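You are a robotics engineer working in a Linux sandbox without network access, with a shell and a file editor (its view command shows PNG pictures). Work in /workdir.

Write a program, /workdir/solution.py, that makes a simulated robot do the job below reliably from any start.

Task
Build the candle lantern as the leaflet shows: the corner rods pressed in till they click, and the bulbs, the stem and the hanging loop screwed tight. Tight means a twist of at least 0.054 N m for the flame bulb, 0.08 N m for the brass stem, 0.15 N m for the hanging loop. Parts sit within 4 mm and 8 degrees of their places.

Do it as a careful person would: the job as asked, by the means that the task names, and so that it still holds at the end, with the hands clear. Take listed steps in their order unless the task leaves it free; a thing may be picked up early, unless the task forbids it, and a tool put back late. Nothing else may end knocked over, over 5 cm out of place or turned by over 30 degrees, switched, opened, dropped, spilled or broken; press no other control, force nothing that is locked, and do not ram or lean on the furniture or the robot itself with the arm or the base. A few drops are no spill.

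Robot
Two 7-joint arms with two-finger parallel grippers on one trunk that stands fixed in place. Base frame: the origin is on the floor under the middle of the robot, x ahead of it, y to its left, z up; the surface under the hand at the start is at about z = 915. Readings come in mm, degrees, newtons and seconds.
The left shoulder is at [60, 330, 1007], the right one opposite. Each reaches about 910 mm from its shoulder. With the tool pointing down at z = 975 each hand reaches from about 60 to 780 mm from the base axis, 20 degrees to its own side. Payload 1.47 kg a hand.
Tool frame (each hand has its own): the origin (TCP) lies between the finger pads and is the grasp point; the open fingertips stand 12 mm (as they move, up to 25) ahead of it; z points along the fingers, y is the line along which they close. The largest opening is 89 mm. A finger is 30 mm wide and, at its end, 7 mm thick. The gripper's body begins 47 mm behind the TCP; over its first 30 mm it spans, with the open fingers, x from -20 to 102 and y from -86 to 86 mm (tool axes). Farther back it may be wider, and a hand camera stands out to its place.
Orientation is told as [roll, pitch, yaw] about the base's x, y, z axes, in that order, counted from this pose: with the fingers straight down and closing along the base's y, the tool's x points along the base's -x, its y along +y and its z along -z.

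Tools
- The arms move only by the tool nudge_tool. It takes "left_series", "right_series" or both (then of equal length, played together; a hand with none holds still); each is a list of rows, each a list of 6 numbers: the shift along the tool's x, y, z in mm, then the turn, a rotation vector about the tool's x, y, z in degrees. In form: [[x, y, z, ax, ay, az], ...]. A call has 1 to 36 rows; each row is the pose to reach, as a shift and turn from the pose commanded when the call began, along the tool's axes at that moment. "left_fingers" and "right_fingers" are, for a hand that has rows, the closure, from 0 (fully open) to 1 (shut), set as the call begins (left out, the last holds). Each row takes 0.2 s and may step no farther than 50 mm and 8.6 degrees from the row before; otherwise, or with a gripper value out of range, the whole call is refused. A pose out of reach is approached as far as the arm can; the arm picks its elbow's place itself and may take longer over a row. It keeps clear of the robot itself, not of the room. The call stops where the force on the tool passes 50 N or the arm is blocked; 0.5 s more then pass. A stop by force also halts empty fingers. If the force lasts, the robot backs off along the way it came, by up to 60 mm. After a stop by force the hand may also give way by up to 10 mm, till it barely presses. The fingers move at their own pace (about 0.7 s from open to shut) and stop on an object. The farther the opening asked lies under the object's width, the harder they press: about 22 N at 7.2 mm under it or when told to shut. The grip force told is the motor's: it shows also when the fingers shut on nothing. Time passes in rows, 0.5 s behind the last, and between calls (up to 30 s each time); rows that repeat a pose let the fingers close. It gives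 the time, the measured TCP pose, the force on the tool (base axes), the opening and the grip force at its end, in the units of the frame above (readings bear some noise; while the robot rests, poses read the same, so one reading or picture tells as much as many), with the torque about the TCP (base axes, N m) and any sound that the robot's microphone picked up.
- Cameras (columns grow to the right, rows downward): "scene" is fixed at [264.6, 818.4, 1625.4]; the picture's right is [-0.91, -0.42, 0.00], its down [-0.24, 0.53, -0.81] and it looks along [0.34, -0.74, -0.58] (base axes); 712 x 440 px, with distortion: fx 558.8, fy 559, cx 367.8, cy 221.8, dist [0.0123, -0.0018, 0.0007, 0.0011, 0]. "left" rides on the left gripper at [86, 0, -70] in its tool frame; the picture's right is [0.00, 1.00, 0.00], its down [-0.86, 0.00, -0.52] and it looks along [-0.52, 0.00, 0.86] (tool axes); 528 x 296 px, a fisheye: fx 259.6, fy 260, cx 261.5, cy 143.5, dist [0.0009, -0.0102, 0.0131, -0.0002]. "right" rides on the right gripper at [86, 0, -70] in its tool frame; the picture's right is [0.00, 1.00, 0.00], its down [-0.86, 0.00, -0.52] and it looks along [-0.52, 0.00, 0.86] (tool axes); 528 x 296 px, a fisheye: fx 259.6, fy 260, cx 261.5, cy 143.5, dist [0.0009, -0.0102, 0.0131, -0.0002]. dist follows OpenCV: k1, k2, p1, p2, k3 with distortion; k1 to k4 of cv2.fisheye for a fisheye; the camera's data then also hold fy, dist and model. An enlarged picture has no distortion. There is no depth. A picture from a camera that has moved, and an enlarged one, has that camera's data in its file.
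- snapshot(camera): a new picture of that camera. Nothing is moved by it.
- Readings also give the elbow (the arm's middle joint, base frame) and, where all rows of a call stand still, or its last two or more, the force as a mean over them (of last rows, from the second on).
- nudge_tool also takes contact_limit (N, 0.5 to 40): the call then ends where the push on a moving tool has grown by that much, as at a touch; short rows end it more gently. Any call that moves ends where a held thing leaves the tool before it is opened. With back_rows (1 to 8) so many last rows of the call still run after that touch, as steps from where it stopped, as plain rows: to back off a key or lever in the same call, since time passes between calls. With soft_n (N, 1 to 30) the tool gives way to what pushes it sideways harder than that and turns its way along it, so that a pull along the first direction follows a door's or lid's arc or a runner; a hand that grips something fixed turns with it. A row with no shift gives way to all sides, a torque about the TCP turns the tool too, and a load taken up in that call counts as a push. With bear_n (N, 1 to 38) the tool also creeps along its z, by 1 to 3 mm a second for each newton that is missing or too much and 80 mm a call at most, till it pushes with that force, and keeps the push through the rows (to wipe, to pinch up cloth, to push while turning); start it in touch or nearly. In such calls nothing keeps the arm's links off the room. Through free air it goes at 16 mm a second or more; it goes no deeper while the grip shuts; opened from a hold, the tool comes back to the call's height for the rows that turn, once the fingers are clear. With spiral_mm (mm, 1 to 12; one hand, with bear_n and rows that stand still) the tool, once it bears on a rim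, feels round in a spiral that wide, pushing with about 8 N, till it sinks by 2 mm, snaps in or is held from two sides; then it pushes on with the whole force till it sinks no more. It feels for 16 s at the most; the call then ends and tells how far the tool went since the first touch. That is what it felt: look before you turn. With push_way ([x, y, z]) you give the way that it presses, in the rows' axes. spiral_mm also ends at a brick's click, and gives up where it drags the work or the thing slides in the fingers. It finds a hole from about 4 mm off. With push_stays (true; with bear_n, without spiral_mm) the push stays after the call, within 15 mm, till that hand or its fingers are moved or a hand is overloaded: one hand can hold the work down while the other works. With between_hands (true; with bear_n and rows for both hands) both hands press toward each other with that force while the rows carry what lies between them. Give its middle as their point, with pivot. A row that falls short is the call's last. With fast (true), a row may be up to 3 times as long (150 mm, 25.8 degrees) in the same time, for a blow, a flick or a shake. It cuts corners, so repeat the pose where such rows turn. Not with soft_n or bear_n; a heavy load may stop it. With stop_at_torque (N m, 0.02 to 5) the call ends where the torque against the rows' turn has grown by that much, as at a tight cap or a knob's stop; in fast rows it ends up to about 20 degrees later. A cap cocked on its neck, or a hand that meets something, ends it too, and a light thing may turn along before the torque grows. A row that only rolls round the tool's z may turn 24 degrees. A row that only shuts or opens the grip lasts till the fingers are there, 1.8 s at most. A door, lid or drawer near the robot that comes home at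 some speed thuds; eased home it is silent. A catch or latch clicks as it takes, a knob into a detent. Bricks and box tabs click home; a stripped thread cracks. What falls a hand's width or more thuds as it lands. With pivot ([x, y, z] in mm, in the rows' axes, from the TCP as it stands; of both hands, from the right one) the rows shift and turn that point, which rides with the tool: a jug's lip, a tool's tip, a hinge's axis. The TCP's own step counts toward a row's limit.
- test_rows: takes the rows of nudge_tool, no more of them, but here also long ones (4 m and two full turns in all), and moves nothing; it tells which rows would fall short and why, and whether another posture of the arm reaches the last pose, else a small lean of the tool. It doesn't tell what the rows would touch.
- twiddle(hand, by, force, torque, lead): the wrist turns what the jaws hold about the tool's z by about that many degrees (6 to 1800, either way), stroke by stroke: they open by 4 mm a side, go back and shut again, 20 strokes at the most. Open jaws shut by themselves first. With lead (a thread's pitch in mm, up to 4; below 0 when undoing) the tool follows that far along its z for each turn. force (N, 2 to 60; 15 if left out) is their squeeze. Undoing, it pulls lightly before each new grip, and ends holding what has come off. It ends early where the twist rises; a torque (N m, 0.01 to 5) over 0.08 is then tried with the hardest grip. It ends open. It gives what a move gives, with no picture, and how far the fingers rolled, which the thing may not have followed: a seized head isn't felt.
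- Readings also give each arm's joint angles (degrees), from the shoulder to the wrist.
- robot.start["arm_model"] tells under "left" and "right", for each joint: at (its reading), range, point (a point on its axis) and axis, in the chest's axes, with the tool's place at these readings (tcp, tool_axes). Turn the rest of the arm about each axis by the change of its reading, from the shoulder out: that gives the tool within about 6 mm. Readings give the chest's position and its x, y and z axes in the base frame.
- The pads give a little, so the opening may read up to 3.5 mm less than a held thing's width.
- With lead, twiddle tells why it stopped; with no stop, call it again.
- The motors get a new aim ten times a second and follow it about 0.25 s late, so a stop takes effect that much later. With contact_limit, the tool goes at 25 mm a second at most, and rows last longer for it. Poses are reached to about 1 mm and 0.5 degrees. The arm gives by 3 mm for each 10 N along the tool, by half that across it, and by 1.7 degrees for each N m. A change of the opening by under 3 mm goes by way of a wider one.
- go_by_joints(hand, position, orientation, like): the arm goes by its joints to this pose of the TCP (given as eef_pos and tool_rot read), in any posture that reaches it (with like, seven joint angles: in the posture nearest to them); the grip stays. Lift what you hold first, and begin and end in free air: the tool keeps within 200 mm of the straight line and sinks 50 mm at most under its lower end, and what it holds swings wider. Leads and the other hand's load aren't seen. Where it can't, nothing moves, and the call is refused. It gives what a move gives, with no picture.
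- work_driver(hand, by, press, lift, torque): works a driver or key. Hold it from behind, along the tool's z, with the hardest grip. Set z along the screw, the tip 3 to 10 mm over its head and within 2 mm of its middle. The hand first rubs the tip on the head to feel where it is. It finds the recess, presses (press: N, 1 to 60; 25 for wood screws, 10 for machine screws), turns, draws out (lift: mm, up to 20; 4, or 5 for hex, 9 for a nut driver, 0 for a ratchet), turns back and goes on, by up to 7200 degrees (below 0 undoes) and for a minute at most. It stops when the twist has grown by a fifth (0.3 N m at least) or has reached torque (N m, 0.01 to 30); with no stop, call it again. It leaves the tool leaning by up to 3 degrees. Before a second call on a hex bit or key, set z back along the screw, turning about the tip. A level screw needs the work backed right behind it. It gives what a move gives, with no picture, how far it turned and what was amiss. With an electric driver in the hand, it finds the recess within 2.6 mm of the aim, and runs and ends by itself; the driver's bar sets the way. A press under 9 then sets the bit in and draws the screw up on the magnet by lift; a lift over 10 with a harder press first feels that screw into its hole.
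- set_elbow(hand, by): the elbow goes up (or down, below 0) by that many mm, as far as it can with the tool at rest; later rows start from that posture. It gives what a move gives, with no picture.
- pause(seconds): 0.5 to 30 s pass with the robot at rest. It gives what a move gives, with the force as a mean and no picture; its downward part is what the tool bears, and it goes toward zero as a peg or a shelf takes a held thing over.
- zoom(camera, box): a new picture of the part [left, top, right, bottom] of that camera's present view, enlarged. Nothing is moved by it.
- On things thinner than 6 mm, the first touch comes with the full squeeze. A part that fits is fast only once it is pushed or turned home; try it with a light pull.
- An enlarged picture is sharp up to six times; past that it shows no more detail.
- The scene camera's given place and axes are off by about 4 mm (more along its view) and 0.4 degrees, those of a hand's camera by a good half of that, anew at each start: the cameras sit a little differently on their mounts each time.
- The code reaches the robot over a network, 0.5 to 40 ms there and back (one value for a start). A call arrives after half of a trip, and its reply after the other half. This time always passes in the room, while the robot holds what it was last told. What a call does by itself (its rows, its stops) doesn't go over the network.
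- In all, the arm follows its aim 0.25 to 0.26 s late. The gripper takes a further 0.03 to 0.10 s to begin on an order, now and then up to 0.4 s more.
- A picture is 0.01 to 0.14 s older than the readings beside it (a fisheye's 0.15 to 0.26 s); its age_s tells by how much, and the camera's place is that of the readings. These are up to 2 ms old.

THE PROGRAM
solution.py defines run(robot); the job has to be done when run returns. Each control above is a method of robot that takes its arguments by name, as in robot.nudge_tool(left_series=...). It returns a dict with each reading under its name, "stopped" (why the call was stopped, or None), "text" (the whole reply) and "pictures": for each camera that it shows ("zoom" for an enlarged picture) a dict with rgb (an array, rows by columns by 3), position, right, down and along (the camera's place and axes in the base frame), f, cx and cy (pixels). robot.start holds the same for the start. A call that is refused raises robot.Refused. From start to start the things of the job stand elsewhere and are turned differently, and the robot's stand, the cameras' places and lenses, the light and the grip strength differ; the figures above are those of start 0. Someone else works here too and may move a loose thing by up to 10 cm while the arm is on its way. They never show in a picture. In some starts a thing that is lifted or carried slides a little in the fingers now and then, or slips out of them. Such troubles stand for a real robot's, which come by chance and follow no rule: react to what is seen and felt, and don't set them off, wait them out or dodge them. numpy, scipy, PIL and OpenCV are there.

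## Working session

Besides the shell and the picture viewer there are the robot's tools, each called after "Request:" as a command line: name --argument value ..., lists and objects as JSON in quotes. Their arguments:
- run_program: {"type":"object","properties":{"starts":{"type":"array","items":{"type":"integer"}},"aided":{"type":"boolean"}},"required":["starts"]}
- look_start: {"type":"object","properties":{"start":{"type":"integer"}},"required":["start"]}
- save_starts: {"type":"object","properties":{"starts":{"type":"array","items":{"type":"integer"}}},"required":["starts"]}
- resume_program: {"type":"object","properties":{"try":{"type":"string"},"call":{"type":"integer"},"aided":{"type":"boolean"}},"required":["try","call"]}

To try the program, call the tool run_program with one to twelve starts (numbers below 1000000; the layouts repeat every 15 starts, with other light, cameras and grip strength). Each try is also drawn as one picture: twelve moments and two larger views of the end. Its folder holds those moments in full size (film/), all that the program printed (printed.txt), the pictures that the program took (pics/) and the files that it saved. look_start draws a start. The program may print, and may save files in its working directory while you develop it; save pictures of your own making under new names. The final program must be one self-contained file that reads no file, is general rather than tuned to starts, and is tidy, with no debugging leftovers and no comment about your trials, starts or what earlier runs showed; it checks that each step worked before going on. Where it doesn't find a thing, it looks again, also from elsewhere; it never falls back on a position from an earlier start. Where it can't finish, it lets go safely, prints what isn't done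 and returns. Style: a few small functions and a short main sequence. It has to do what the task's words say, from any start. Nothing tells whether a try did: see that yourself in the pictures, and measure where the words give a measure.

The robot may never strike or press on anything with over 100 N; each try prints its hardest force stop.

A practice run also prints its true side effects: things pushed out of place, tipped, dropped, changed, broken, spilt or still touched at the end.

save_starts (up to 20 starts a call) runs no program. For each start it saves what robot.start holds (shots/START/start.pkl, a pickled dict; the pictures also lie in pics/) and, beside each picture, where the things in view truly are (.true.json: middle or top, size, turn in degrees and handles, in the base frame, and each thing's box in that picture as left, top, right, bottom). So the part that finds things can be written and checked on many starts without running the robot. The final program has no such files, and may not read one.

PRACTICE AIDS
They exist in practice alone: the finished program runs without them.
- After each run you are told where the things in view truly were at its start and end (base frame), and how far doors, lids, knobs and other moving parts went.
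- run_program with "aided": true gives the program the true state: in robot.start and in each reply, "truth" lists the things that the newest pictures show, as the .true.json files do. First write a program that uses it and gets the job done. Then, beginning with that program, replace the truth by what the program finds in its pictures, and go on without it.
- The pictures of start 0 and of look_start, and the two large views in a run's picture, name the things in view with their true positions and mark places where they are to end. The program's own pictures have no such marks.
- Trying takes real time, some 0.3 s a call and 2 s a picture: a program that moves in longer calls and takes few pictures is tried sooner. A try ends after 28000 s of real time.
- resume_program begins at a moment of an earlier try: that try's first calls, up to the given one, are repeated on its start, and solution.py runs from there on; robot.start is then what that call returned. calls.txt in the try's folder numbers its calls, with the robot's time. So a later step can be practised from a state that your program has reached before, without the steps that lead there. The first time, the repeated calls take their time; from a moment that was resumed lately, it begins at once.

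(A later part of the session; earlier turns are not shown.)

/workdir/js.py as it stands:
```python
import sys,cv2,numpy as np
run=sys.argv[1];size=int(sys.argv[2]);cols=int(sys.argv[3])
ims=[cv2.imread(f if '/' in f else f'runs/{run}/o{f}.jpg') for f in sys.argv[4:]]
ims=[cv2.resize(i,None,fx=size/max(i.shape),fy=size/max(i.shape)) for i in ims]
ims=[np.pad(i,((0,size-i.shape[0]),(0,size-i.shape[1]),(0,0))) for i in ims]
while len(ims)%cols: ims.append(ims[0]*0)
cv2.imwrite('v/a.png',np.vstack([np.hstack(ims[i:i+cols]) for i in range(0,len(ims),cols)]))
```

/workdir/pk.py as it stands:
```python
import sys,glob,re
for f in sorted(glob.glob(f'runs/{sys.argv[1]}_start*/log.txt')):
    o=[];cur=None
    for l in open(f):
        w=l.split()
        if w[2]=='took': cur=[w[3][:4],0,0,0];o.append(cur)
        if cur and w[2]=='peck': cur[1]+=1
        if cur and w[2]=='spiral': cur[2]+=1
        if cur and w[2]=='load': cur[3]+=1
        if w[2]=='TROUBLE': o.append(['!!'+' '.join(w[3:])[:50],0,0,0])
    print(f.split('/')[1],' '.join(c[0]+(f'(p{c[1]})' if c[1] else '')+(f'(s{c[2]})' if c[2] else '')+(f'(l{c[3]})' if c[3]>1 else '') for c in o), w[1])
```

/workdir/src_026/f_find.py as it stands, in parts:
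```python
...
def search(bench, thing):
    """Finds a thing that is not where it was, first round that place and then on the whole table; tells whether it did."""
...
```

Request:
run_program --starts '[105,108,111,115,107,113,118,114]' --aided true

```text
start 105: the program ran to its end; ended at 1424 s after 722 calls; force stops 0; side effects: none; picture: runs/027_start105/film.png
truly, at the start (base frame, mm): lantern base middle [600.0, 50.0, 951.0], turned -171.0 degrees; brass spacer middle [586.0, 246.0, 926.0], turned 155.0 degrees; candle arm cross middle [676.0, 362.0, 945.0], turned 73.0 degrees; candle sleeve middle [344.0, 124.0, 937.0], turned -101.0 degrees; candle sleeve middle [754.0, -149.0, 937.0], turned 163.0 degrees; candle sleeve middle [324.0, -123.0, 937.0], turned 28.0 degrees; candle sleeve middle [534.0, -293.0, 937.0], turned -87.0 degrees; arched top frame middle [440.0, 296.0, 945.0], turned -89.0 degrees; brass rosette middle [385.0, 61.0, 919.0], turned 153.0 degrees; flame bulb middle [389.0, 67.0, 934.0], turned 35.0 degrees; corner rod middle [597.0, -130.0, 1004.0], turned -174.0 degrees; flame bulb middle [491.0, -214.0, 944.0], turned -177.0 degrees; corner rod middle [601.0, -180.0, 1004.0], turned -174.0 degrees; flame bulb middle [413.0, -68.0, 944.0], turned -41.0 degrees; corner rod middle [606.0, -230.0, 1004.0], turned -174.0 degrees; flame bulb middle [469.0, 49.0, 944.0], turned -50.0 degrees
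truly, at the end (base frame, mm): lantern base middle [536.0, 126.0, 951.0], turned 127.0 degrees; brass spacer middle [535.0, 126.0, 935.0], turned 59.0 degrees; candle arm cross middle [536.0, 126.0, 976.0], turned 35.0 degrees; candle sleeve middle [574.0, 152.0, 983.0], turned -93.0 degrees; candle sleeve middle [563.0, 89.0, 983.0], turned 165.0 degrees; candle sleeve middle [510.0, 163.0, 983.0], turned 62.0 degrees; candle sleeve middle [499.0, 99.0, 983.0], turned 95.0 degrees; arched top frame middle [536.0, 126.0, 1111.0], turned -143.0 degrees; brass rosette middle [536.0, 126.0, 1145.0], turned 151.0 degrees; flame bulb middle [573.0, 152.0, 1024.0], turned -176.0 degrees; corner rod middle [522.0, 34.0, 1012.0], turned 159.0 degrees; flame bulb middle [498.0, 99.0, 1024.0], turned 128.0 degrees; corner rod middle [443.0, 140.0, 1012.0], turned 170.0 degrees; flame bulb middle [509.0, 164.0, 1024.0], turned -154.0 degrees; corner rod middle [628.0, 112.0, 1012.0], turned -67.0 degrees; flame bulb middle [562.0, 88.0, 1024.0], turned 137.0 degrees
The lantern is built.

start 108: the program ran to its end; ended at 1342 s after 651 calls; force stops 0; side effects: none; picture: runs/027_start108/film.png
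truly, at the start (base frame, mm): lantern base middle [654.0, -26.0, 951.0], turned 67.0 degrees; brass spacer middle [506.0, 0.0, 926.0], turned 11.0 degrees; candle arm cross middle [664.0, 307.0, 945.0], turned -131.0 degrees; candle sleeve middle [698.0, -260.0, 937.0], turned -114.0 degrees; candle sleeve middle [403.0, -69.0, 937.0], turned -74.0 degrees; candle sleeve middle [520.0, -183.0, 937.0], turned 13.0 degrees; candle sleeve middle [331.0, -244.0, 937.0], turned -7.0 degrees; arched top frame middle [455.0, 290.0, 945.0], turned -99.0 degrees; brass rosette middle [518.0, -83.0, 919.0], turned 173.0 degrees; flame bulb middle [336.0, -364.0, 926.0], turned -79.0 degrees; corner rod middle [592.0, -205.0, 1004.0], turned 180.0 degrees; flame bulb middle [513.0, -264.0, 944.0], turned 168.0 degrees; corner rod middle [592.0, -255.0, 1004.0], turned 180.0 degrees; flame bulb middle [501.0, -369.0, 944.0], turned -60.0 degrees; corner rod middle [592.0, -305.0, 1004.0], turned 180.0 degrees; flame bulb middle [368.0, -162.0, 944.0], turned -81.0 degrees
truly, at the end (base frame, mm): lantern base middle [431.0, 70.0, 951.0], turned 41.0 degrees; brass spacer middle [431.0, 69.0, 935.0], turned -172.0 degrees; candle arm cross middle [431.0, 70.0, 976.0], turned -139.0 degrees; candle sleeve middle [400.0, 104.0, 983.0], turned -82.0 degrees; candle sleeve middle [465.0, 100.0, 983.0], turned -68.0 degrees; candle sleeve middle [396.0, 40.0, 983.0], turned 41.0 degrees; candle sleeve middle [460.0, 35.0, 983.0], turned 22.0 degrees; arched top frame middle [431.0, 70.0, 1111.0], turned -139.0 degrees; brass rosette middle [431.0, 69.0, 1145.0], turned -174.0 degrees; flame bulb middle [400.0, 104.0, 1024.0], turned -32.0 degrees; corner rod middle [338.0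, 77.0, 1012.0], turned 178.0 degrees; flame bulb middle [465.0, 100.0, 1024.0], turned -119.0 degrees; corner rod middle [424.0, -23.0, 1012.0], turned 154.0 degrees; flame bulb middle [396.0, 40.0, 1024.0], turned -141.0 degrees; corner rod middle [524.0, 63.0, 1012.0], turned 158.0 degrees; flame bulb middle [461.0, 35.0, 1024.0], turned 94.0 degrees
The lantern is built.

start 111: the program ran to its end; ended at 1314 s after 660 calls; force stops 0; side effects: none; picture: runs/027_start111/film.png
truly, at the start (base frame, mm): lantern base middle [542.0, 40.0, 951.0], turned -89.0 degrees; brass spacer middle [693.0, -36.0, 926.0], turned 93.0 degrees; candle arm cross middle [631.0, 358.0, 945.0], turned 170.0 degrees; candle sleeve middle [582.0, -79.0, 937.0], turned 35.0 degrees; candle sleeve middle [753.0, -11.0, 937.0], turned -5.0 degrees; candle sleeve middle [509.0, -197.0, 937.0], turned 96.0 degrees; candle sleeve middle [583.0, -204.0, 937.0], turned -136.0 degrees; arched top frame middle [436.0, 288.0, 945.0], turned 167.0 degrees; brass rosette middle [397.0, 156.0, 919.0], turned 178.0 degrees; flame bulb middle [478.0, 184.0, 926.0], turned 97.0 degrees; corner rod middle [651.0, -151.0, 1004.0], turned -179.0 degrees; flame bulb middle [296.0, 62.0, 944.0], turned -144.0 degrees; corner rod middle [652.0, -201.0, 1004.0], turned -179.0 degrees; flame bulb middle [535.0, -88.0, 944.0], turned 179.0 degrees; corner rod middle [652.0, -251.0, 1004.0], turned -179.0 degrees; flame bulb middle [582.0, -289.0, 944.0], turned -143.0 degrees
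truly, at the end (base frame, mm): lantern base middle [485.0, 34.0, 951.0], turned -88.0 degrees; brass spacer middle [485.0, 34.0, 935.0], turned 113.0 degrees; candle arm cross middle [485.0, 34.0, 976.0], turned -178.0 degrees; candle sleeve middle [440.0, 33.0, 983.0], turned 47.0 degrees; candle sleeve middle [531.0, 35.0, 983.0], turned 0.0 degrees; candle sleeve middle [484.0, 80.0, 983.0], turned 127.0 degrees; candle sleeve middle [487.0, -12.0, 983.0], turned 110.0 degrees; arched top frame middle [485.0, 34.0, 1111.0], turned -178.0 degrees; brass rosette middle [485.0, 34.0, 1145.0], turned -123.0 degrees; flame bulb middle [484.0, 80.0, 1024.0], turned -130.0 degrees; corner rod middle [549.0, 102.0, 1012.0], turned -160.0 degrees; flame bulb middle [486.0, -12.0, 1024.0], turned 41.0 degrees; corner rod middle [421.0, -34.0, 1012.0], turned 153.0 degrees; flame bulb middle [439.0, 33.0, 1024.0], turned 38.0 degrees; corner rod middle [417.0, 98.0, 1012.0], turned 166.0 degrees; flame bulb middle [531.0, 35.0, 1024.0], turned -6.0 degrees
The lantern is built.

start 115: the program ran to its end; ended at 1261 s after 617 calls; force stops 0; side effects: none; picture: runs/027_start115/film.png
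truly, at the start (base frame, mm): lantern base middle [625.0, 37.0, 951.0], turned -73.0 degrees; brass spacer middle [533.0, 184.0, 926.0], turned 138.0 degrees; candle arm cross middle [712.0, 309.0, 945.0], turned 5.0 degrees; candle sleeve middle [790.0, -2.0, 937.0], turned -108.0 degrees; candle sleeve middle [540.0, -129.0, 937.0], turned -50.0 degrees; candle sleeve middle [493.0, -363.0, 937.0], turned -31.0 degrees; candle sleeve middle [454.0, -44.0, 937.0], turned -156.0 degrees; arched top frame middle [530.0, 344.0, 945.0], turned -159.0 degrees; brass rosette middle [768.0, 63.0, 919.0], turned -142.0 degrees; flame bulb middle [473.0, 53.0, 944.0], turned 64.0 degrees; corner rod middle [622.0, -157.0, 1004.0], turned -176.0 degrees; flame bulb middle [809.0, -131.0, 944.0], turned 58.0 degrees; corner rod middle [625.0, -207.0, 1004.0], turned -176.0 degrees; flame bulb middle [550.0, -288.0, 944.0], turned 155.0 degrees; corner rod middle [628.0, -257.0, 1004.0], turned -176.0 degrees; flame bulb middle [382.0, 43.0, 944.0], turned 8.0 degrees
truly, at the end (base frame, mm): lantern base middle [389.0, 152.0, 951.0], turned -92.0 degrees; brass spacer middle [390.0, 151.0, 935.0], turned 140.0 degrees; candle arm cross middle [389.0, 151.0, 976.0], turned -4.0 degrees; candle sleeve middle [392.0, 197.0, 983.0], turned -102.0 degrees; candle sleeve middle [435.0, 149.0, 983.0], turned -11.0 degrees; candle sleeve middle [387.0, 106.0, 983.0], turned 22.0 degrees; candle sleeve middle [343.0, 154.0, 983.0], turned -143.0 degrees; arched top frame middle [390.0, 152.0, 1111.0], turned 178.0 degrees; brass rosette middle [390.0, 151.0, 1145.0], turned -131.0 degrees; flame bulb middle [392.0, 197.0, 1024.0], turned -78.0 degrees; corner rod middle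 [453.0, 84.0, 1012.0], turned -152.0 degrees; flame bulb middle [435.0, 149.0, 1024.0], turned -132.0 degrees; corner rod middle [321.0, 87.0, 1011.0], turned 179.0 degrees; flame bulb middle [386.0, 106.0, 1024.0], turned -105.0 degrees; corner rod middle [325.0, 220.0, 1012.0], turned 179.0 degrees; flame bulb middle [343.0, 154.0, 1024.0], turned -144.0 degrees
Trying again: the bulb is not where it was.
Trying again: the bulb is not where it was.
The lantern is built.

start 107: the program ran to its end; ended at 1308 s after 647 calls; force stops 0; side effects: none; picture: runs/027_start107/film.png
truly, at the start (base frame, mm): lantern base middle [519.0, 130.0, 951.0], turned -144.0 degrees; brass spacer middle [744.0, 132.0, 926.0], turned 3.0 degrees; candle arm cross middle [663.0, 366.0, 945.0], turned 106.0 degrees; candle sleeve middle [758.0, -232.0, 937.0], turned -38.0 degrees; candle sleeve middle [667.0, 16.0, 937.0], turned 95.0 degrees; candle sleeve middle [770.0, -67.0, 937.0], turned -154.0 degrees; candle sleeve middle [355.0, -178.0, 937.0], turned -127.0 degrees; arched top frame middle [464.0, 378.0, 945.0], turned -74.0 degrees; brass rosette middle [686.0, 168.0, 919.0], turned -82.0 degrees; flame bulb middle [369.0, 7.0, 944.0], turned -75.0 degrees; corner rod middle [646.0, -83.0, 1004.0], turned 168.0 degrees; flame bulb middle [326.0, 167.0, 944.0], turned 143.0 degrees; corner rod middle [635.0, -132.0, 1004.0], turned 168.0 degrees; flame bulb middle [330.0, -93.0, 944.0], turned -63.0 degrees; corner rod middle [625.0, -181.0, 1004.0], turned 168.0 degrees; flame bulb middle [502.0, -170.0, 944.0], turned 97.0 degrees
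truly, at the end (base frame, mm): lantern base middle [519.0, 130.0, 951.0], turned -144.0 degrees; brass spacer middle [519.0, 130.0, 935.0], turned -29.0 degrees; candle arm cross middle [519.0, 131.0, 976.0], turned 35.0 degrees; candle sleeve middle [493.0, 168.0, 983.0], turned -6.0 degrees; candle sleeve middle [546.0, 93.0, 983.0], turned 101.0 degrees; candle sleeve middle [557.0, 157.0, 983.0], turned -132.0 degrees; candle sleeve middle [482.0, 105.0, 983.0], turned -104.0 degrees; arched top frame middle [520.0, 130.0, 1111.0], turned -144.0 degrees; brass rosette middle [520.0, 131.0, 1145.0], turned -31.0 degrees; flame bulb middle [481.0, 104.0, 1024.0], turned 107.0 degrees; corner rod middle [534.0, 223.0, 1012.0], turned -159.0 degrees; flame bulb middle [493.0, 168.0, 1024.0], turned -29.0 degrees; corner rod middle [611.0, 115.0, 1012.0], turned -173.0 degrees; flame bulb middle [557.0, 157.0, 1024.0], turned -105.0 degrees; corner rod middle [504.0, 38.0, 1012.0], turned 155.0 degrees; flame bulb middle [545.0, 93.0, 1024.0], turned -74.0 degrees
The lantern is built.

start 113: the program ran to its end; ended at 1336 s after 654 calls; force stops 0; side effects: none; picture: runs/027_start113/film.png
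truly, at the start (base frame, mm): lantern base middle [624.0, 222.0, 951.0], turned 85.0 degrees; brass spacer middle [403.0, 149.0, 926.0], turned 54.0 degrees; candle arm cross middle [657.0, 496.0, 945.0], turned -55.0 degrees; candle sleeve middle [330.0, -148.0, 937.0], turned -152.0 degrees; candle sleeve middle [298.0, 109.0, 937.0], turned -21.0 degrees; candle sleeve middle [767.0, -1.0, 937.0], turned -148.0 degrees; candle sleeve middle [485.0, -174.0, 937.0], turned 137.0 degrees; arched top frame middle [441.0, 512.0, 945.0], turned -26.0 degrees; brass rosette middle [350.0, 230.0, 919.0], turned -51.0 degrees; flame bulb middle [345.0, 150.0, 944.0], turned -131.0 degrees; corner rod middle [614.0, 13.0, 1004.0], turned 178.0 degrees; flame bulb middle [503.0, 13.0, 944.0], turned -130.0 degrees; corner rod middle [613.0, -37.0, 1004.0], turned 178.0 degrees; flame bulb middle [697.0, -78.0, 944.0], turned 85.0 degrees; corner rod middle [611.0, -87.0, 1004.0], turned 178.0 degrees; flame bulb middle [504.0, -71.0, 944.0], turned -66.0 degrees
truly, at the end (base frame, mm): lantern base middle [540.0, 155.0, 951.0], turned 40.0 degrees; brass spacer middle [541.0, 154.0, 935.0], turned -9.0 degrees; candle arm cross middle [540.0, 155.0, 976.0], turned -140.0 degrees; candle sleeve middle [569.0, 120.0, 983.0], turned -116.0 degrees; candle sleeve middle [505.0, 125.0, 983.0], turned -2.0 degrees; candle sleeve middle [574.0, 184.0, 983.0], turned -133.0 degrees; candle sleeve middle [510.0, 189.0, 983.0], turned 178.0 degrees; arched top frame middle [540.0, 155.0, 1111.0], turned -140.0 degrees; brass rosette middle [540.0, 155.0, 1145.0], turned -73.0 degrees; flame bulb middle [510.0, 190.0, 1024.0], turned 105.0 degrees; corner rod middle [633.0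, 146.0, 1012.0], turned -152.0 degrees; flame bulb middle [504.0, 125.0, 1024.0], turned 100.0 degrees; corner rod middle [548.0, 248.0, 1012.0], turned -155.0 degrees; flame bulb middle [575.0, 184.0, 1024.0], turned -155.0 degrees; corner rod middle [447.0, 164.0, 1012.0], turned 171.0 degrees; flame bulb middle [569.0, 119.0, 1024.0], turned 167.0 degrees
The lantern is built.

start 118: the program ran to its end; ended at 1378 s after 702 calls; force stops 0; side effects: none; picture: runs/027_start118/film.png
truly, at the start (base frame, mm): lantern base middle [521.0, 26.0, 951.0], turned -91.0 degrees; brass spacer middle [360.0, 22.0, 926.0], turned -153.0 degrees; candle arm cross middle [617.0, 262.0, 945.0], turned -131.0 degrees; candle sleeve middle [515.0, -142.0, 937.0], turned -89.0 degrees; candle sleeve middle [451.0, -352.0, 937.0], turned 160.0 degrees; candle sleeve middle [749.0, -125.0, 937.0], turned -35.0 degrees; candle sleeve middle [521.0, -360.0, 937.0], turned 125.0 degrees; arched top frame middle [421.0, 209.0, 945.0], turned 84.0 degrees; brass rosette middle [667.0, 9.0, 919.0], turned -40.0 degrees; flame bulb middle [546.0, -184.0, 944.0], turned 109.0 degrees; corner rod middle [635.0, -108.0, 1004.0], turned 180.0 degrees; flame bulb middle [335.0, -219.0, 944.0], turned 49.0 degrees; corner rod middle [635.0, -158.0, 1004.0], turned 180.0 degrees; flame bulb middle [502.0, -260.0, 944.0], turned 171.0 degrees; corner rod middle [635.0, -208.0, 1004.0], turned 180.0 degrees; flame bulb middle [799.0, -123.0, 944.0], turned -173.0 degrees
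truly, at the end (base frame, mm): lantern base middle [485.0, 35.0, 951.0], turned -87.0 degrees; brass spacer middle [485.0, 35.0, 935.0], turned 85.0 degrees; candle arm cross middle [485.0, 35.0, 976.0], turned -87.0 degrees; candle sleeve middle [531.0, 37.0, 983.0], turned -25.0 degrees; candle sleeve middle [483.0, 81.0, 983.0], turned -96.0 degrees; candle sleeve middle [440.0, 33.0, 983.0], turned -23.0 degrees; candle sleeve middle [487.0, -10.0, 983.0], turned 162.0 degrees; arched top frame middle [485.0, 35.0, 1111.0], turned -177.0 degrees; brass rosette middle [485.0, 35.0, 1145.0], turned 6.0 degrees; flame bulb middle [439.0, 33.0, 1024.0], turned 96.0 degrees; corner rod middle [548.0, 104.0, 1012.0], turned -147.0 degrees; flame bulb middle [487.0, -11.0, 1024.0], turned -144.0 degrees; corner rod middle [416.0, 98.0, 1012.0], turned 169.0 degrees; flame bulb middle [531.0, 37.0, 1024.0], turned -43.0 degrees; corner rod middle [422.0, -34.0, 1012.0], turned 156.0 degrees; flame bulb middle [483.0, 81.0, 1024.0], turned 128.0 degrees
Trying again: the top frame is not where it was.
The lantern is built.

start 114: the program ran to its end; ended at 1266 s after 605 calls; force stops 0; side effects: none; picture: runs/027_start114/film.png
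truly, at the start (base frame, mm): lantern base middle [579.0, -24.0, 951.0], turned -102.0 degrees; brass spacer middle [662.0, 141.0, 926.0], turned -27.0 degrees; candle arm cross middle [666.0, 260.0, 945.0], turned -75.0 degrees; candle sleeve middle [350.0, -245.0, 937.0], turned 68.0 degrees; candle sleeve middle [551.0, -327.0, 937.0], turned -145.0 degrees; candle sleeve middle [430.0, -110.0, 937.0], turned -114.0 degrees; candle sleeve middle [342.0, -400.0, 937.0], turned 151.0 degrees; arched top frame middle [451.0, 268.0, 945.0], turned -151.0 degrees; brass rosette middle [358.0, -84.0, 919.0], turned -165.0 degrees; flame bulb middle [742.0, 39.0, 944.0], turned 72.0 degrees; corner rod middle [688.0, -165.0, 1004.0], turned 169.0 degrees; flame bulb middle [495.0, -362.0, 944.0], turned 28.0 degrees; corner rod middle [678.0, -214.0, 1004.0], turned 169.0 degrees; flame bulb middle [497.0, 122.0, 944.0], turned 25.0 degrees; corner rod middle [669.0, -264.0, 1004.0], turned 169.0 degrees; flame bulb middle [562.0, -238.0, 944.0], turned -63.0 degrees
truly, at the end (base frame, mm): lantern base middle [484.0, -29.0, 951.0], turned -128.0 degrees; brass spacer middle [485.0, -30.0, 935.0], turned 110.0 degrees; candle arm cross middle [484.0, -30.0, 976.0], turned -128.0 degrees; candle sleeve middle [456.0, -66.0, 983.0], turned 84.0 degrees; candle sleeve middle [448.0, -1.0, 983.0], turned -139.0 degrees; candle sleeve middle [520.0, -58.0, 983.0], turned -137.0 degrees; candle sleeve middle [513.0, 6.0, 983.0], turned -159.0 degrees; arched top frame middle [485.0, -30.0, 1111.0], turned 142.0 degrees; brass rosette middle [485.0, -30.0, 1145.0], turned -164.0 degrees; flame bulb middle [513.0, 6.0, 1024.0], turned -178.0 degrees; corner rod middle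 [473.0, 63.0, 1012.0], turned -143.0 degrees; flame bulb middle [456.0, -66.0, 1024.0], turned -162.0 degrees; corner rod middle [577.0, -18.0, 1012.0], turned 171.0 degrees; flame bulb middle [520.0, -58.0, 1024.0], turned -147.0 degrees; corner rod middle [391.0, -41.0, 1012.0], turned 155.0 degrees; flame bulb middle [448.0, -1.0, 1024.0], turned 102.0 degrees
Trying again: the fingers did not close on the spacer.
Trying again: the spacer is not where it was.
The lantern is built.
```

```bash
cd /workdir; python3 pk.py 027 | cut -c1-300; for r in 115 118 114; do echo == $r; grep -n "TROUBLE" -B5 -A7 runs/027_start$r/log.txt | cut -c1-190; done; grep -h "   !" runs/027*/log.txt | sed 's/^[0-9]* [0-9]*s *//' | sed 's/[0-9.]\+/N/g' | cut -c1-110 | sort | uniq -c | sort -rn
```

```text
027_start105 base spac cros slee slee slee slee bulb bulb bulb bulb rod rod rod rod(p4)(s1)(l2) stem top rose(s1) loop 1420s
027_start107 loop spac cros slee slee slee slee bulb bulb bulb bulb rod rod rod rod stem top rose loop 1302s
027_start108 base loop spac cros slee slee slee slee bulb bulb bulb bulb bulb rod rod rod rod stem top rose loop 1338s
027_start111 base rose spac cros slee slee slee slee top bulb bulb bulb bulb rod rod rod rod stem top rose loop 1308s
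027_start113 base loop spac cros slee slee slee slee bulb bulb bulb bulb rod rod rod rod stem top rose loop 1332s
027_start114 base rose !!the fingers did not close on the spacer !!the spacer is not where it was spac cros slee slee slee slee bulb bulb bulb bulb rod rod rod rod stem top rose loop 1262s
027_start115 base rose spac cros slee slee slee slee bulb bulb bulb !!the bulb is not where it was !!the bulb is not where it was bulb rod rod rod rod stem top rose loop 1255s
027_start118 base loop spac cros slee slee slee slee bulb bulb bulb bulb rod rod rod rod stem !!the top frame is not where it was top rose loop 1372s
== 115
110-270 596s    ! twiddle fingers rolled: 906.0 | strokes: 8 | stopped: the twist at the wrist rose to the torque asked for
111-270 596s tight bulb True 906
112-271 597s room bulb 24.3 508
113-271 597s plan bulb 24.3 right 15 28 <811.0,-129.9,0.0 y0.5 l0.0>
114-273 601s locate bulb <809.8,-131.1,0.0 y1.1 l0.0> 0.43 [-1.19 -1.21]
115:273 601s TROUBLE the bulb is not where it was
116-282 616s small [[bulb 1.35 809 -130 0] [bulb 0.76 894 -155 0]]
117-282 616s room bulb 23.5 507.1
118-282 616s plan bulb 22.9 right 330 36 <809.5,-130.5,0.0 y1.1 l0.0>
119-284 620s locate bulb <809.4,-131.5,0.0 y2.0 l0.0> 0.4 [-0.11 -1.03]
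120:284 620s TROUBLE the bulb is not where it was
121-293 636s small [[bulb 1.35 810 -131 0]]
122-293 636s room bulb 23.5 507.2
123-293 636s plan bulb 21.8 right 150 -36 <809.6,-130.5,0.0 y2.4 l0.0>
124-295 645s locate bulb <807.6,-130.8,0.0 y5.2 l0.0> 0.89 [-2.01 -0.25]
125-298 649s  at grasp 0.7 [-0.5 -0.4 0.2]
126-301 652s took bulb right -36 o 23.2 g 22.2 [23.5 -0.34 37.3]
127-305 657s load bulb [0.41 -0.01 -0.29 0.6 0.41 0.01] 0.89 <432.6,144.7,114.6 y-5.8 l0.7>
== 118
182-488 1061s    ! twiddle fingers rolled: 404.0 | strokes: 5 | stopped: the twist at the wrist rose to the torque asked for
183-488 1061s tight stem True 1464
184-489 1062s room top frame 31.8 186
185-489 1062s plan top frame 31.8 left 0 0 <420.9,209.1,0.0 y-5.9 l0.0>
186-492 1070s locate top frame <416.2,210.6,0.0 y-1.3 l0.0> 0.14 [-4.74 1.43]
187:492 1070s TROUBLE the top frame is not where it was
188-503 1086s large top frame 0.57 0.75 <490.3,274.6,0.0 y-4.0 l0.0>
189-503 1086s room top frame 31.9 239.8
190-503 1086s plan top frame 31.7 left 270 0 <490.3,274.6,0.0 y-4.0 l0.0>
191-505 1089s locate top frame <490.5,274.1,0.0 y-4.1 l0.0> 0.72 [0.26 -0.5]
192-508 1092s  at grasp 0.2 [0.4 0.3 -0.1]
193-509 1094s took top frame left 0 o 28.2 g 26.6 [0.07 -1.06 78.2]
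194-515 1101s load top frame [-0.09 0.05 -0.4 -0.01 0.11 0.02] 0.7 <484.8,33.4,225.5 y92.7 l0.3>
== 114
24-79 160s room spacer 32.6 247.6
25-79 160s plan spacer 32.6 left 315 0 <663.4,140.5,0.0 y-0.6 l0.0>
26-84 173s locate spacer <662.4,141.3,0.0 y0.6 l0.0> 0.98 [-1.06 0.77]
27-88 177s  at grasp -1.4 [0.9 -0.3 -0.4]
28-91 180s no grip 19.6 0.3 [0.21 -0.6 -0.26]
29:92 181s TROUBLE the fingers did not close on the spacer
30-93 182s room spacer 32.6 247.4
31-93 182s plan spacer 32.5 left 30 0 <662.4,141.3,0.0 y0.6 l0.0>
32-95 188s locate spacer <652.1,134.0,0.0 y0.6 l0.0> 0 [-10.3 -7.32]
33:95 188s TROUBLE the spacer is not where it was
34-102 199s small [[spacer 1.67 585 191 0]]
35-102 199s room spacer 32.6 243.1
36-102 199s plan spacer 32.5 left 270 0 <585.2,191.3,0.0 y0.7 l0.0>
37-104 204s locate spacer <585.1,190.0,0.0 y1.1 l0.0> 0.95 [-0.07 -1.39]
38-107 209s  at grasp 0 [0 0.8 0.2]
39-110 211s took spacer left 0 o 29.4 g 24.1 [0.35 -0.21 29.5]
40-114 218s load spacer [0.59 0.04 -0.31 0.01 0.07 0.01] 0.94 <483.4,-28.5,93.1 y141.8 l0.5>
     40 ! twiddle fingers rolled: N | strokes: N | stopped: the twist at the wrist rose to the torque asked for
     10 ! nudge_tool stopped in row N (left hand): the torque grew by the amount asked; the commanded pose is now the 
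      8 ! twiddle fingers rolled: N | strokes: N
      1 ! nudge_tool the right tool went since the first touch: [-N, N, -N]
      1 ! nudge_tool the left tool went since the first touch: [-N, -N, -N] | stopped in row N (left hand): it sank an
      1 ! nudge_tool stopped in row N (right hand): the torque grew by the amount asked; the commanded pose is now the
      1 ! nudge_tool heard: snap
```

```bash
cd /workdir && cat > gs.py <<'E'
import re,sys,glob,numpy as np
o={}
for f in sorted(glob.glob(f'runs/{sys.argv[1]}_start*/log.txt')):
    cur=None
    for l in open(f):
        w=l.split()
        if w[2]=='load': name=w[3];ld=re.search(r'\[.*?\] [\d.]+',l)[0]
        if w[2]=='gauge': cur=[f.split('start')[1].split('/')[0],ld,'g',w[3]];o.setdefault(name,[]).append(cur)
        if w[2] in('down','bear') and cur: cur.append(w[2][0]+re.search(r'\[(.*?)\]',l)[1].split()[2])
        if w[2]=='tight' and cur: cur+=w[4:];cur=None
for k,v in o.items():
    print(k)
    for c in v: print('  ',*c)
E
python3 gs.py 027
```

```text
bulb
   105 [1.92 -0.07 -0.09 0.91 0.32 -0.03] 0.89 g -0.71 d0.26 True 905
   105 [-0.41 0.01 -0.05 -0.16 -0.13 0] 0.94 g -0.13 d0.48 True 899
   105 [0.5 0.06 0.02 -1.12 0.1 -0] 0.97 g -0.78 d0.71 True 891
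   105 [-0.25 0.12 0.53 -1.51 -0.13 -0] 0.97 g -0.53 d0.96 True 891
   107 [0.58 -0.07 -0.33 0.44 0.23 0] 0.86 g -0.45 d0.13 True 905
   107 [0.5 -0.03 -0.24 -0.8 -0.1 0.03] 0.96 g -0.74 d0.21 True 891
   107 [0.14 -0.11 -0.37 1 -0.02 0.04] 0.87 g -0.37 d0.31 True 899
   107 [-0.09 -0.02 -0.26 -0.35 -0.26 0.02] 0.95 g -0.65 d0.39 True 884
   108 [2.94 0.12 -0.2 -3.27 -0.43 0] 0.8 g -2.96 d1.59 b0.85 True 910
   108 [-0.33 -0.03 -0.1 1.22 -0.29 0.02] 0.95 g -0.16 d0.17 True 905
   108 [-0.17 -0.04 -0.01 0.62 -0.17 -0.02] 0.97 g 0.09 d0.1 True 905
   108 [0.06 0.01 0.11 -0.45 -0.12 0.02] 0.97 g -0.13 d0.04 True 891
   111 [0.6 0.02 0.99 0.34 0.59 0.01] 0.92 g 1.37 d0.35 True 899
   111 [0.01 -0.04 -0.13 0.72 0.15 -0.01] 0.95 g -0.41 d0.29 True 891
   111 [0.05 0.02 -0.21 -0.09 0.25 -0] 0.97 g -0.55 d0.25 True 905
   111 [-0.57 0.01 0.07 0.74 -0.55 0.03] 0.84 g -1.04 d1.42 True 894
   113 [-0.36 0.06 0.18 -0.62 -0.23 0.01] 0.96 g -0.86 d0.95 True 891
   113 [-0.3 0.05 0.17 -0.72 -0.25 0.01] 0.95 g -1.4 d1.38 True 905
   113 [0 0 -0.17 0.48 0.01 0.01] 0.92 g -0.4 d0.23 True 905
   113 [-0.26 0.03 0.5 -0.72 0.21 -0.01] 0.95 g -0.14 d0.74 True 891
   114 [-0.07 0 -0.26 0.24 0.17 -0.02] 0.96 g -0.84 d0.78 True 894
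   114 [-0.25 0.06 0.13 -0.62 -0.29 0.01] 0.96 g -0.24 d0.28 True 909
   114 [0.1 0.06 -0.15 -0.37 0.18 0] 0.98 g -0.42 d0.28 True 905
   114 [0.19 0.06 0.1 -0.84 0.38 -0.01] 0.88 g -0.18 d0.7 True 901
   115 [-0.51 -0.09 0.33 1.03 -0.4 -0.01] 0.95 g 0.16 d0.28 True 902
   115 [-0.58 -0.03 0.19 -0.34 -0.14 -0.02] 0.97 g -0.63 d0.63 True 913
   115 [-0.41 -0.07 0.15 0.65 -0.07 0.02] 0.96 g -0.28 d0.34 True 906
   115 [0.41 -0.01 -0.29 0.6 0.41 0.01] 0.89 g -1.31 d0.63 True 885
   118 [0.69 0 -0.25 -0.67 0.29 0] 0.94 g -1.14 d0.89 True 905
   118 [0.19 -0.01 0.17 -0.46 -0.11 0.01] 0.96 g -1.19 d1.26 True 884
   118 [-0.63 -0.03 -0.31 -0.13 0.18 -0.02] 0.96 g -0.66 d0.45 True 899
   118 [-3.09 -0.02 9.6 0.38 -7.84 -0.04] 0.66 g 9.57 d0.57 True 884
stem
   105 [0.3 0.01 -0.49 -0.08 0.55 0.01] 0.88 g 0.13 d-0.02 True 1423
   107 [1.12 -0.03 -2 -0.19 0.87 0.04] 0.86 g -1.97 d0.01 True 1439
   108 [1.1 -0.02 -1.11 0.03 0.25 0.02] 0.91 g -1.2 d0.09 True 1414
   111 [1.42 0.05 -1.39 0.17 0.99 -0] 0.9 g -1.36 d-0.41 True 1462
   113 [-0.48 -0.01 0.17 -0.02 0.23 0] 0.86 g 0.06 d0.5 True 1424
   114 [-0.22 0.01 -0.64 0.21 0.33 -0.02] 0.89 g -0.62 d-0.02 True 1445
   115 [-0.15 0.01 -0.59 -0.15 0.41 0.01] 0.89 g -0.5 d0.12 True 1431
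   118 [0.84 -0.08 -1.48 -0.04 0.35 -0.02] 0.84 g -1.48 d0.11 True 1464
loop
   105 [0 0 -0.3 0.28 -0.47 -0.21] 0.7 g 0.1 d-0.29 True 1580.7
   107 [0 0.09 0.43 0.07 -0.28 0.25] 0.77 g -0.09 d0.42 True 1577.8
   108 [0 -0.09 -0.88 0.28 -0.05 -0.06] 0.77 g -0.29 d-0.28 True 1586.7
   111 [0 0.05 -0.42 -0.19 -0.15 0.12] 0.83 g -0.21 d0.09 True 1566.4
   113 [0.01 -0.08 -0.48 -0.04 -0.48 -0.14] 0.78 g 0.23 d-0.21 True 1587.1
   114 [0.03 -0.03 -5.06 -0.11 -0.44 -0.22] 0.81 g 0.24 d-0.39 True 1579.4
   115 [0 0.01 -0.9 -0.06 -0.09 0.34] 0.83 g -0.68 d0.08 True 1565.6
   118 [0 -0.04 -0.16 0.14 -0.43 -0.26] 0.88 g 0.06 d-0.02 True 1565.2
```

```bash
cd /workdir && grep -n "9.57" -B8 -A3 runs/027_start118/log.txt | cut -c1-170; grep -n "spiral" -B8 -A22 runs/027_start105/log.txt | cut -c1-170 | head -70; ls runs/027_start118 | grep load | tr '\n' ' '
```

```text
104-273 550s room bulb 31 229.6
105-273 550s plan bulb 31 right 240 0 <545.9,-184.1,0.0 y-3.4 l0.0>
106-275 558s locate bulb <546.1,-184.1,0.0 y-14.2 l0.0> 0.78 [0.13 -0.03]
107-277 561s  at grasp -0.9 [0.3 0.1 0.1]
108-278 563s took bulb right 0 o 23.7 g 27.7 [0.58 0.22 40.8]
109-282 570s load bulb [-0.63 -0.03 -0.31 -0.13 0.18 -0.02] 0.96 <438.2,36.5,112.5 y150.6 l0.4>
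110-282 570s host cross <485.5,34.5,31.0 y-0.3 l0.0> 0.74 [1.35 -0.16 -0.91] local [0.14 0.09] 0.79
111-285 574s  gauge -0.66 [0.1 -1.4 -0.5]
112:289 578s  down [-0.86 0.5 0.45] [0.5 0.4 1.2]
113-292 580s check bulb [0.39 -0.82 1.89 0.62 -0.42 0.16] 0.92
114-294 582s host cross <485.4,35.5,31.0 y0.0 l0.0> 0.71 [-0.28 0.94 0.36] local [-0.16 0.18] 0.66
115-298 652s    ! twiddle fingers rolled: 899.0 | strokes: 8 | stopped: the twist at the wrist rose to the torque asked for
--
118-345 715s room bulb 23.9 352.5
119-345 715s plan bulb 23.9 right 345 28 <799.0,-121.6,0.0 y1.3 l0.0>
120-347 723s locate bulb <799.2,-122.8,0.0 y3.2 l0.0> 0.63 [0.19 -1.16]
121-351 728s  at grasp -0.6 [0.8 0.1 0.5]
122-353 731s took bulb right 28 o 23.4 g 27.8 [-20.8 0.21 38.9]
123-359 738s  slid? 0.62 0.66 [-5.02 -0.12 5.54 -1.2 -0.53 0.05]
124-359 738s load bulb [-3.09 -0.02 9.6 0.38 -7.84 -0.04] 0.66 <485.5,81.7,124.4 y120.1 l8.1>
125-359 738s host cross <484.4,35.5,31.0 y-2.0 l0.0> 0.74 [-0.83 -0.2 -1.97] local [0.03 -0.11] 0.61
126:361 742s  gauge 9.57 [-0.6 -0.3 1.2]
127-364 745s  down [-0.18 0 0.57] [0.1 0 -0.6]
128-367 747s check bulb [1.11 0.98 3.85 -0.32 0.04 0.09] 0.96
129-371 752s host cross <485.2,35.2,31.0 y-1.5 l0.0> 0.69 [0.79 -0.14 0.46] local [-0.06 0.15] 0.7
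157-437 905s locate rod <611.8,-282.0,7.5 y11.1 l0.8> 0.85 [0.5 -2.43]
158-441 911s  at grasp 1.1 [0.6 0 -1]
159-443 913s took rod right 28 o 11.8 g 24.9 [-62.8 -0.39 111.9]
160-448 919s load rod [-0.27 0.09 1.25 -0.28 -0.83 -0.01] 0.78 <553.3,219.1,53.8 y126.4 l0.9>
161-448 919s host base <536.3,126.1,0.0 y-53.2 l0.0> 0.74 [0.42 -0.15 0.2] local [-0.42 0.6] 0.81
162-453 925s  down [-0.82 0.05 17.2] [1 0.5 0.2]
163-454 928s  bear [0.48 1.44 17] [0.3 -0.1 11.5]
164-455 945s    ! nudge_tool the right tool went since the first touch: [-0.5, 0.2, -0.7]
165:455 945s  spiral [-0.18 0.96 16.3] [2 -1 7.7]
166-456 947s  bear [-0.4 1.11 16.3] [1.4 0.1 11.6]
167-457 948s  peck 1.7 0
168-460 952s  down [-0.82 -1.01 16.3] [-0.2 -0.3 0.6]
169-461 954s  bear [-0.23 -0.06 16.2] [-0.1 0.4 11.5]
170-462 955s  peck -1.7 0
171-464 958s  down [-0.71 0.19 16.4] [-0.1 0.4 -0.1]
172-465 960s  bear [-0.37 0.55 16.3] [-0.2 -0.2 11.5]
173-466 961s  peck 0.85 1.47
174-472 967s  down [-0.52 1.22 15.9] [-1 0.8 0.9]
175-473 969s  bear [-0.41 1.44 15.8] [0 -0.2 10.8]
176-474 970s  peck -0.85 -1.47
177-477 973s  down [0.63 -0.69 1.75] [-0.3 0.6 0.7]
178-478 975s  bear [1.17 0.01 1.54] [0 -0.2 10.5]
179-486 982s  slid? 0.59 0.88 [-5.79 -0.3 -1.66 -0.12 0.65 0.09]
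180-486 982s load rod [-0.94 -0.07 0.49 0.27 -8.1 0] 0.88 <540.4,206.8,70.2 y127.0 l8.3>
181-486 982s host base <536.4,126.9,0.0 y-53.3 l0.0> 0.76 [0.16 0.58 -0.08] local [0.11 -0.14] 0.73
182-489 987s  down [0.03 0.11 0.92] [0.4 -0.9 0.8]
183-492 990s check rod [-1.16 0.4 -0.02 0.01 -0.03 0.44] 0.91
184-492 990s room stem 26.5 467.2
185-492 990s plan stem 26.5 right 45 20 <615.9,-329.3,7.5 y5.3 l0.0>
186-494 995s locate stem <615.8,-329.4,7.5 y4.7 l0.5> 0.79 [-0.09 -0.13]
187-499 1000s  at grasp 0.2 [-0.3 -0.5 0.5]
--
210-553 1169s  at grasp -2.4 [0.2 0.2 1.4]
211-555 1171s took rosette left 0 o 33.4 g 27.5 [-0.16 0.52 25]
212-559 1175s  slid? 0.87 0.92 [0.47 0.03 -0.04 -0.01 -0.01 0.01]
213-559 1175s load rosette [-0.32 -0.01 0.73 -0.14 1.14 0.01] 0.92 <537.4,123.1,261.9 y-8.2 l1.1>
214-559 1175s host base <535.5,126.1,0.0 y-53.1 l0.0> 0.65 [-0.7 0.08 0.03] local [0.36 0.2] 0.85
215-561 1179s  down [-0.22 0.17 18] [0.2 1.1 0.2]
216-562 1182s  bear [-0.19 -0.09 17.8] [0.3 0.3 11.9]
217-563 1187s    ! nudge_tool the left tool went since the first touch: [-0.8, -1.9, -16.9] | stopped in row 3 (left hand): it sank and bears again, or is held from two s
218:563 1187s  spiral [-1.23 -1.74 0.83] [0.6 -0.8 -0.1]
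219-566 1189s check rosette [1.16 -2.94 1.62 -0.64 -0.45 -0.47] 0.9
220-566 1189s room loop 29.9 399.7
221-566 1189s plan loop 29.9 left 0 0 <331.8,-217.1,0.0 y-18.5 l0.0>
222-568 1192s locate loop <331.8,-217.8,0.0 y-18.4 l0.0> 0.92 [-0.01 -0.66]
223-573 1198s  at grasp 0.6 [0.6 0.3 -0.3]
224-576 1200s took loop left 0 o 6.2 g 28.1 [0.65 -0.49 46.6]
225-580 1205s load loop [0 0 -0.3 0.28 -0.47 -0.21] 0.7 <538.3,124.6,265.4 y-53.5 l0.7>
226-580 1205s host base <535.8,126.2,0.0 y-53.1 l0.0> 0.64 [0.01 -0.14 -0.01] local [-1.09 -0.38] 0.77
227-583 1210s  gauge 0.1 [0.2 0.2 0.7]
228-587 1213s  down [1.59 -0.29 -0.29] [1.4 -0.6 -0.7]
229-590 1216s check loop [1.49 1.36 0.47 -0.09 -0.2 0.41] 0.87
230-592 1217s host base <535.8,125.7,0.0 y-53.1 l0.0> 0.7 [0.78 0.77 0.02] local [-0.1 -0.13] 0.75
231-597 1226s stroke None 0 <535.5,125.6,283.6 y-103.4 l179.8> [0.8 -0.1 2.8] [0.03 -0.03 0]
232-601 1240s stroke None 50 <535.9,125.5,282.8 y-103.0 l179.9> [-0.2 0.1 -2.2] [0.02 0 0]
233-608 1255s stroke None 230 <535.6,126.6,283.3 y-103.4 l179.7> [1.9 3.7 -0.2] [-0.04 -0.04 0.05]
234-612 1267s stroke None 410 <535.4,126.5,282.8 y-103.6 l179.8> [1.6 0.9 -0.5] [-0.04 -0.02 0.03]
235-617 1280s stroke None 591 <535.7,126.0,281.6 y-103.2 l179.9> [-0.2 -0.2 -0.2] [-0.03 0.01 -0.03]
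236-621 1292s stroke None 771 <535.9,126.6,281.3 y-103.4 l179.8> [1.8 2.9 -0.2] [-0.01 0.06 0.01]
237-625 1305s stroke None 951 <535.8,126.3,281.2 y-103.6 l179.8> [-1.1 0.4 0.1] [0 0.02 0.01]
238-631 1320s stroke None 1132 <535.7,126.1,280.9 y-103.1 l179.8> [1.4 3.7 0.5] [0 -0.01 0.04]
239-635 1332s    ! nudge_tool stopped in row 28 (left hand): the torque grew by the amount asked; the commanded pose is now the measured one
240-635 1332s stroke stopped in row 28 (left hand): the torque grew by the amount 1311 <535.8,126.3,279.9 y-69.5 l180.0> [-0.3 0.7 0.1] [0.02 0.02 -0.11]
o119_load.jpg o144_load.jpg o162_load.jpg o179_load.jpg o196_load.jpg o211_load.jpg o230_load.jpg o255_load.jpg o282_load.jpg o359_load.jpg o389_load.jpg o407_load.jpg o429_load.jpg o448_load.jpg o469_load.jpg o515_load.jpg o535_load.jpg o557_load.jpg 
```

```bash
cd /workdir && python3 js.py 027_start118 420 3 runs/027_start115/o273_locate.jpg runs/027_start115/o284_locate.jpg 347_locate 359_load runs/027_start105/o448_load.jpg runs/027_start105/o559_host.jpg
```

```text
(no output)
```

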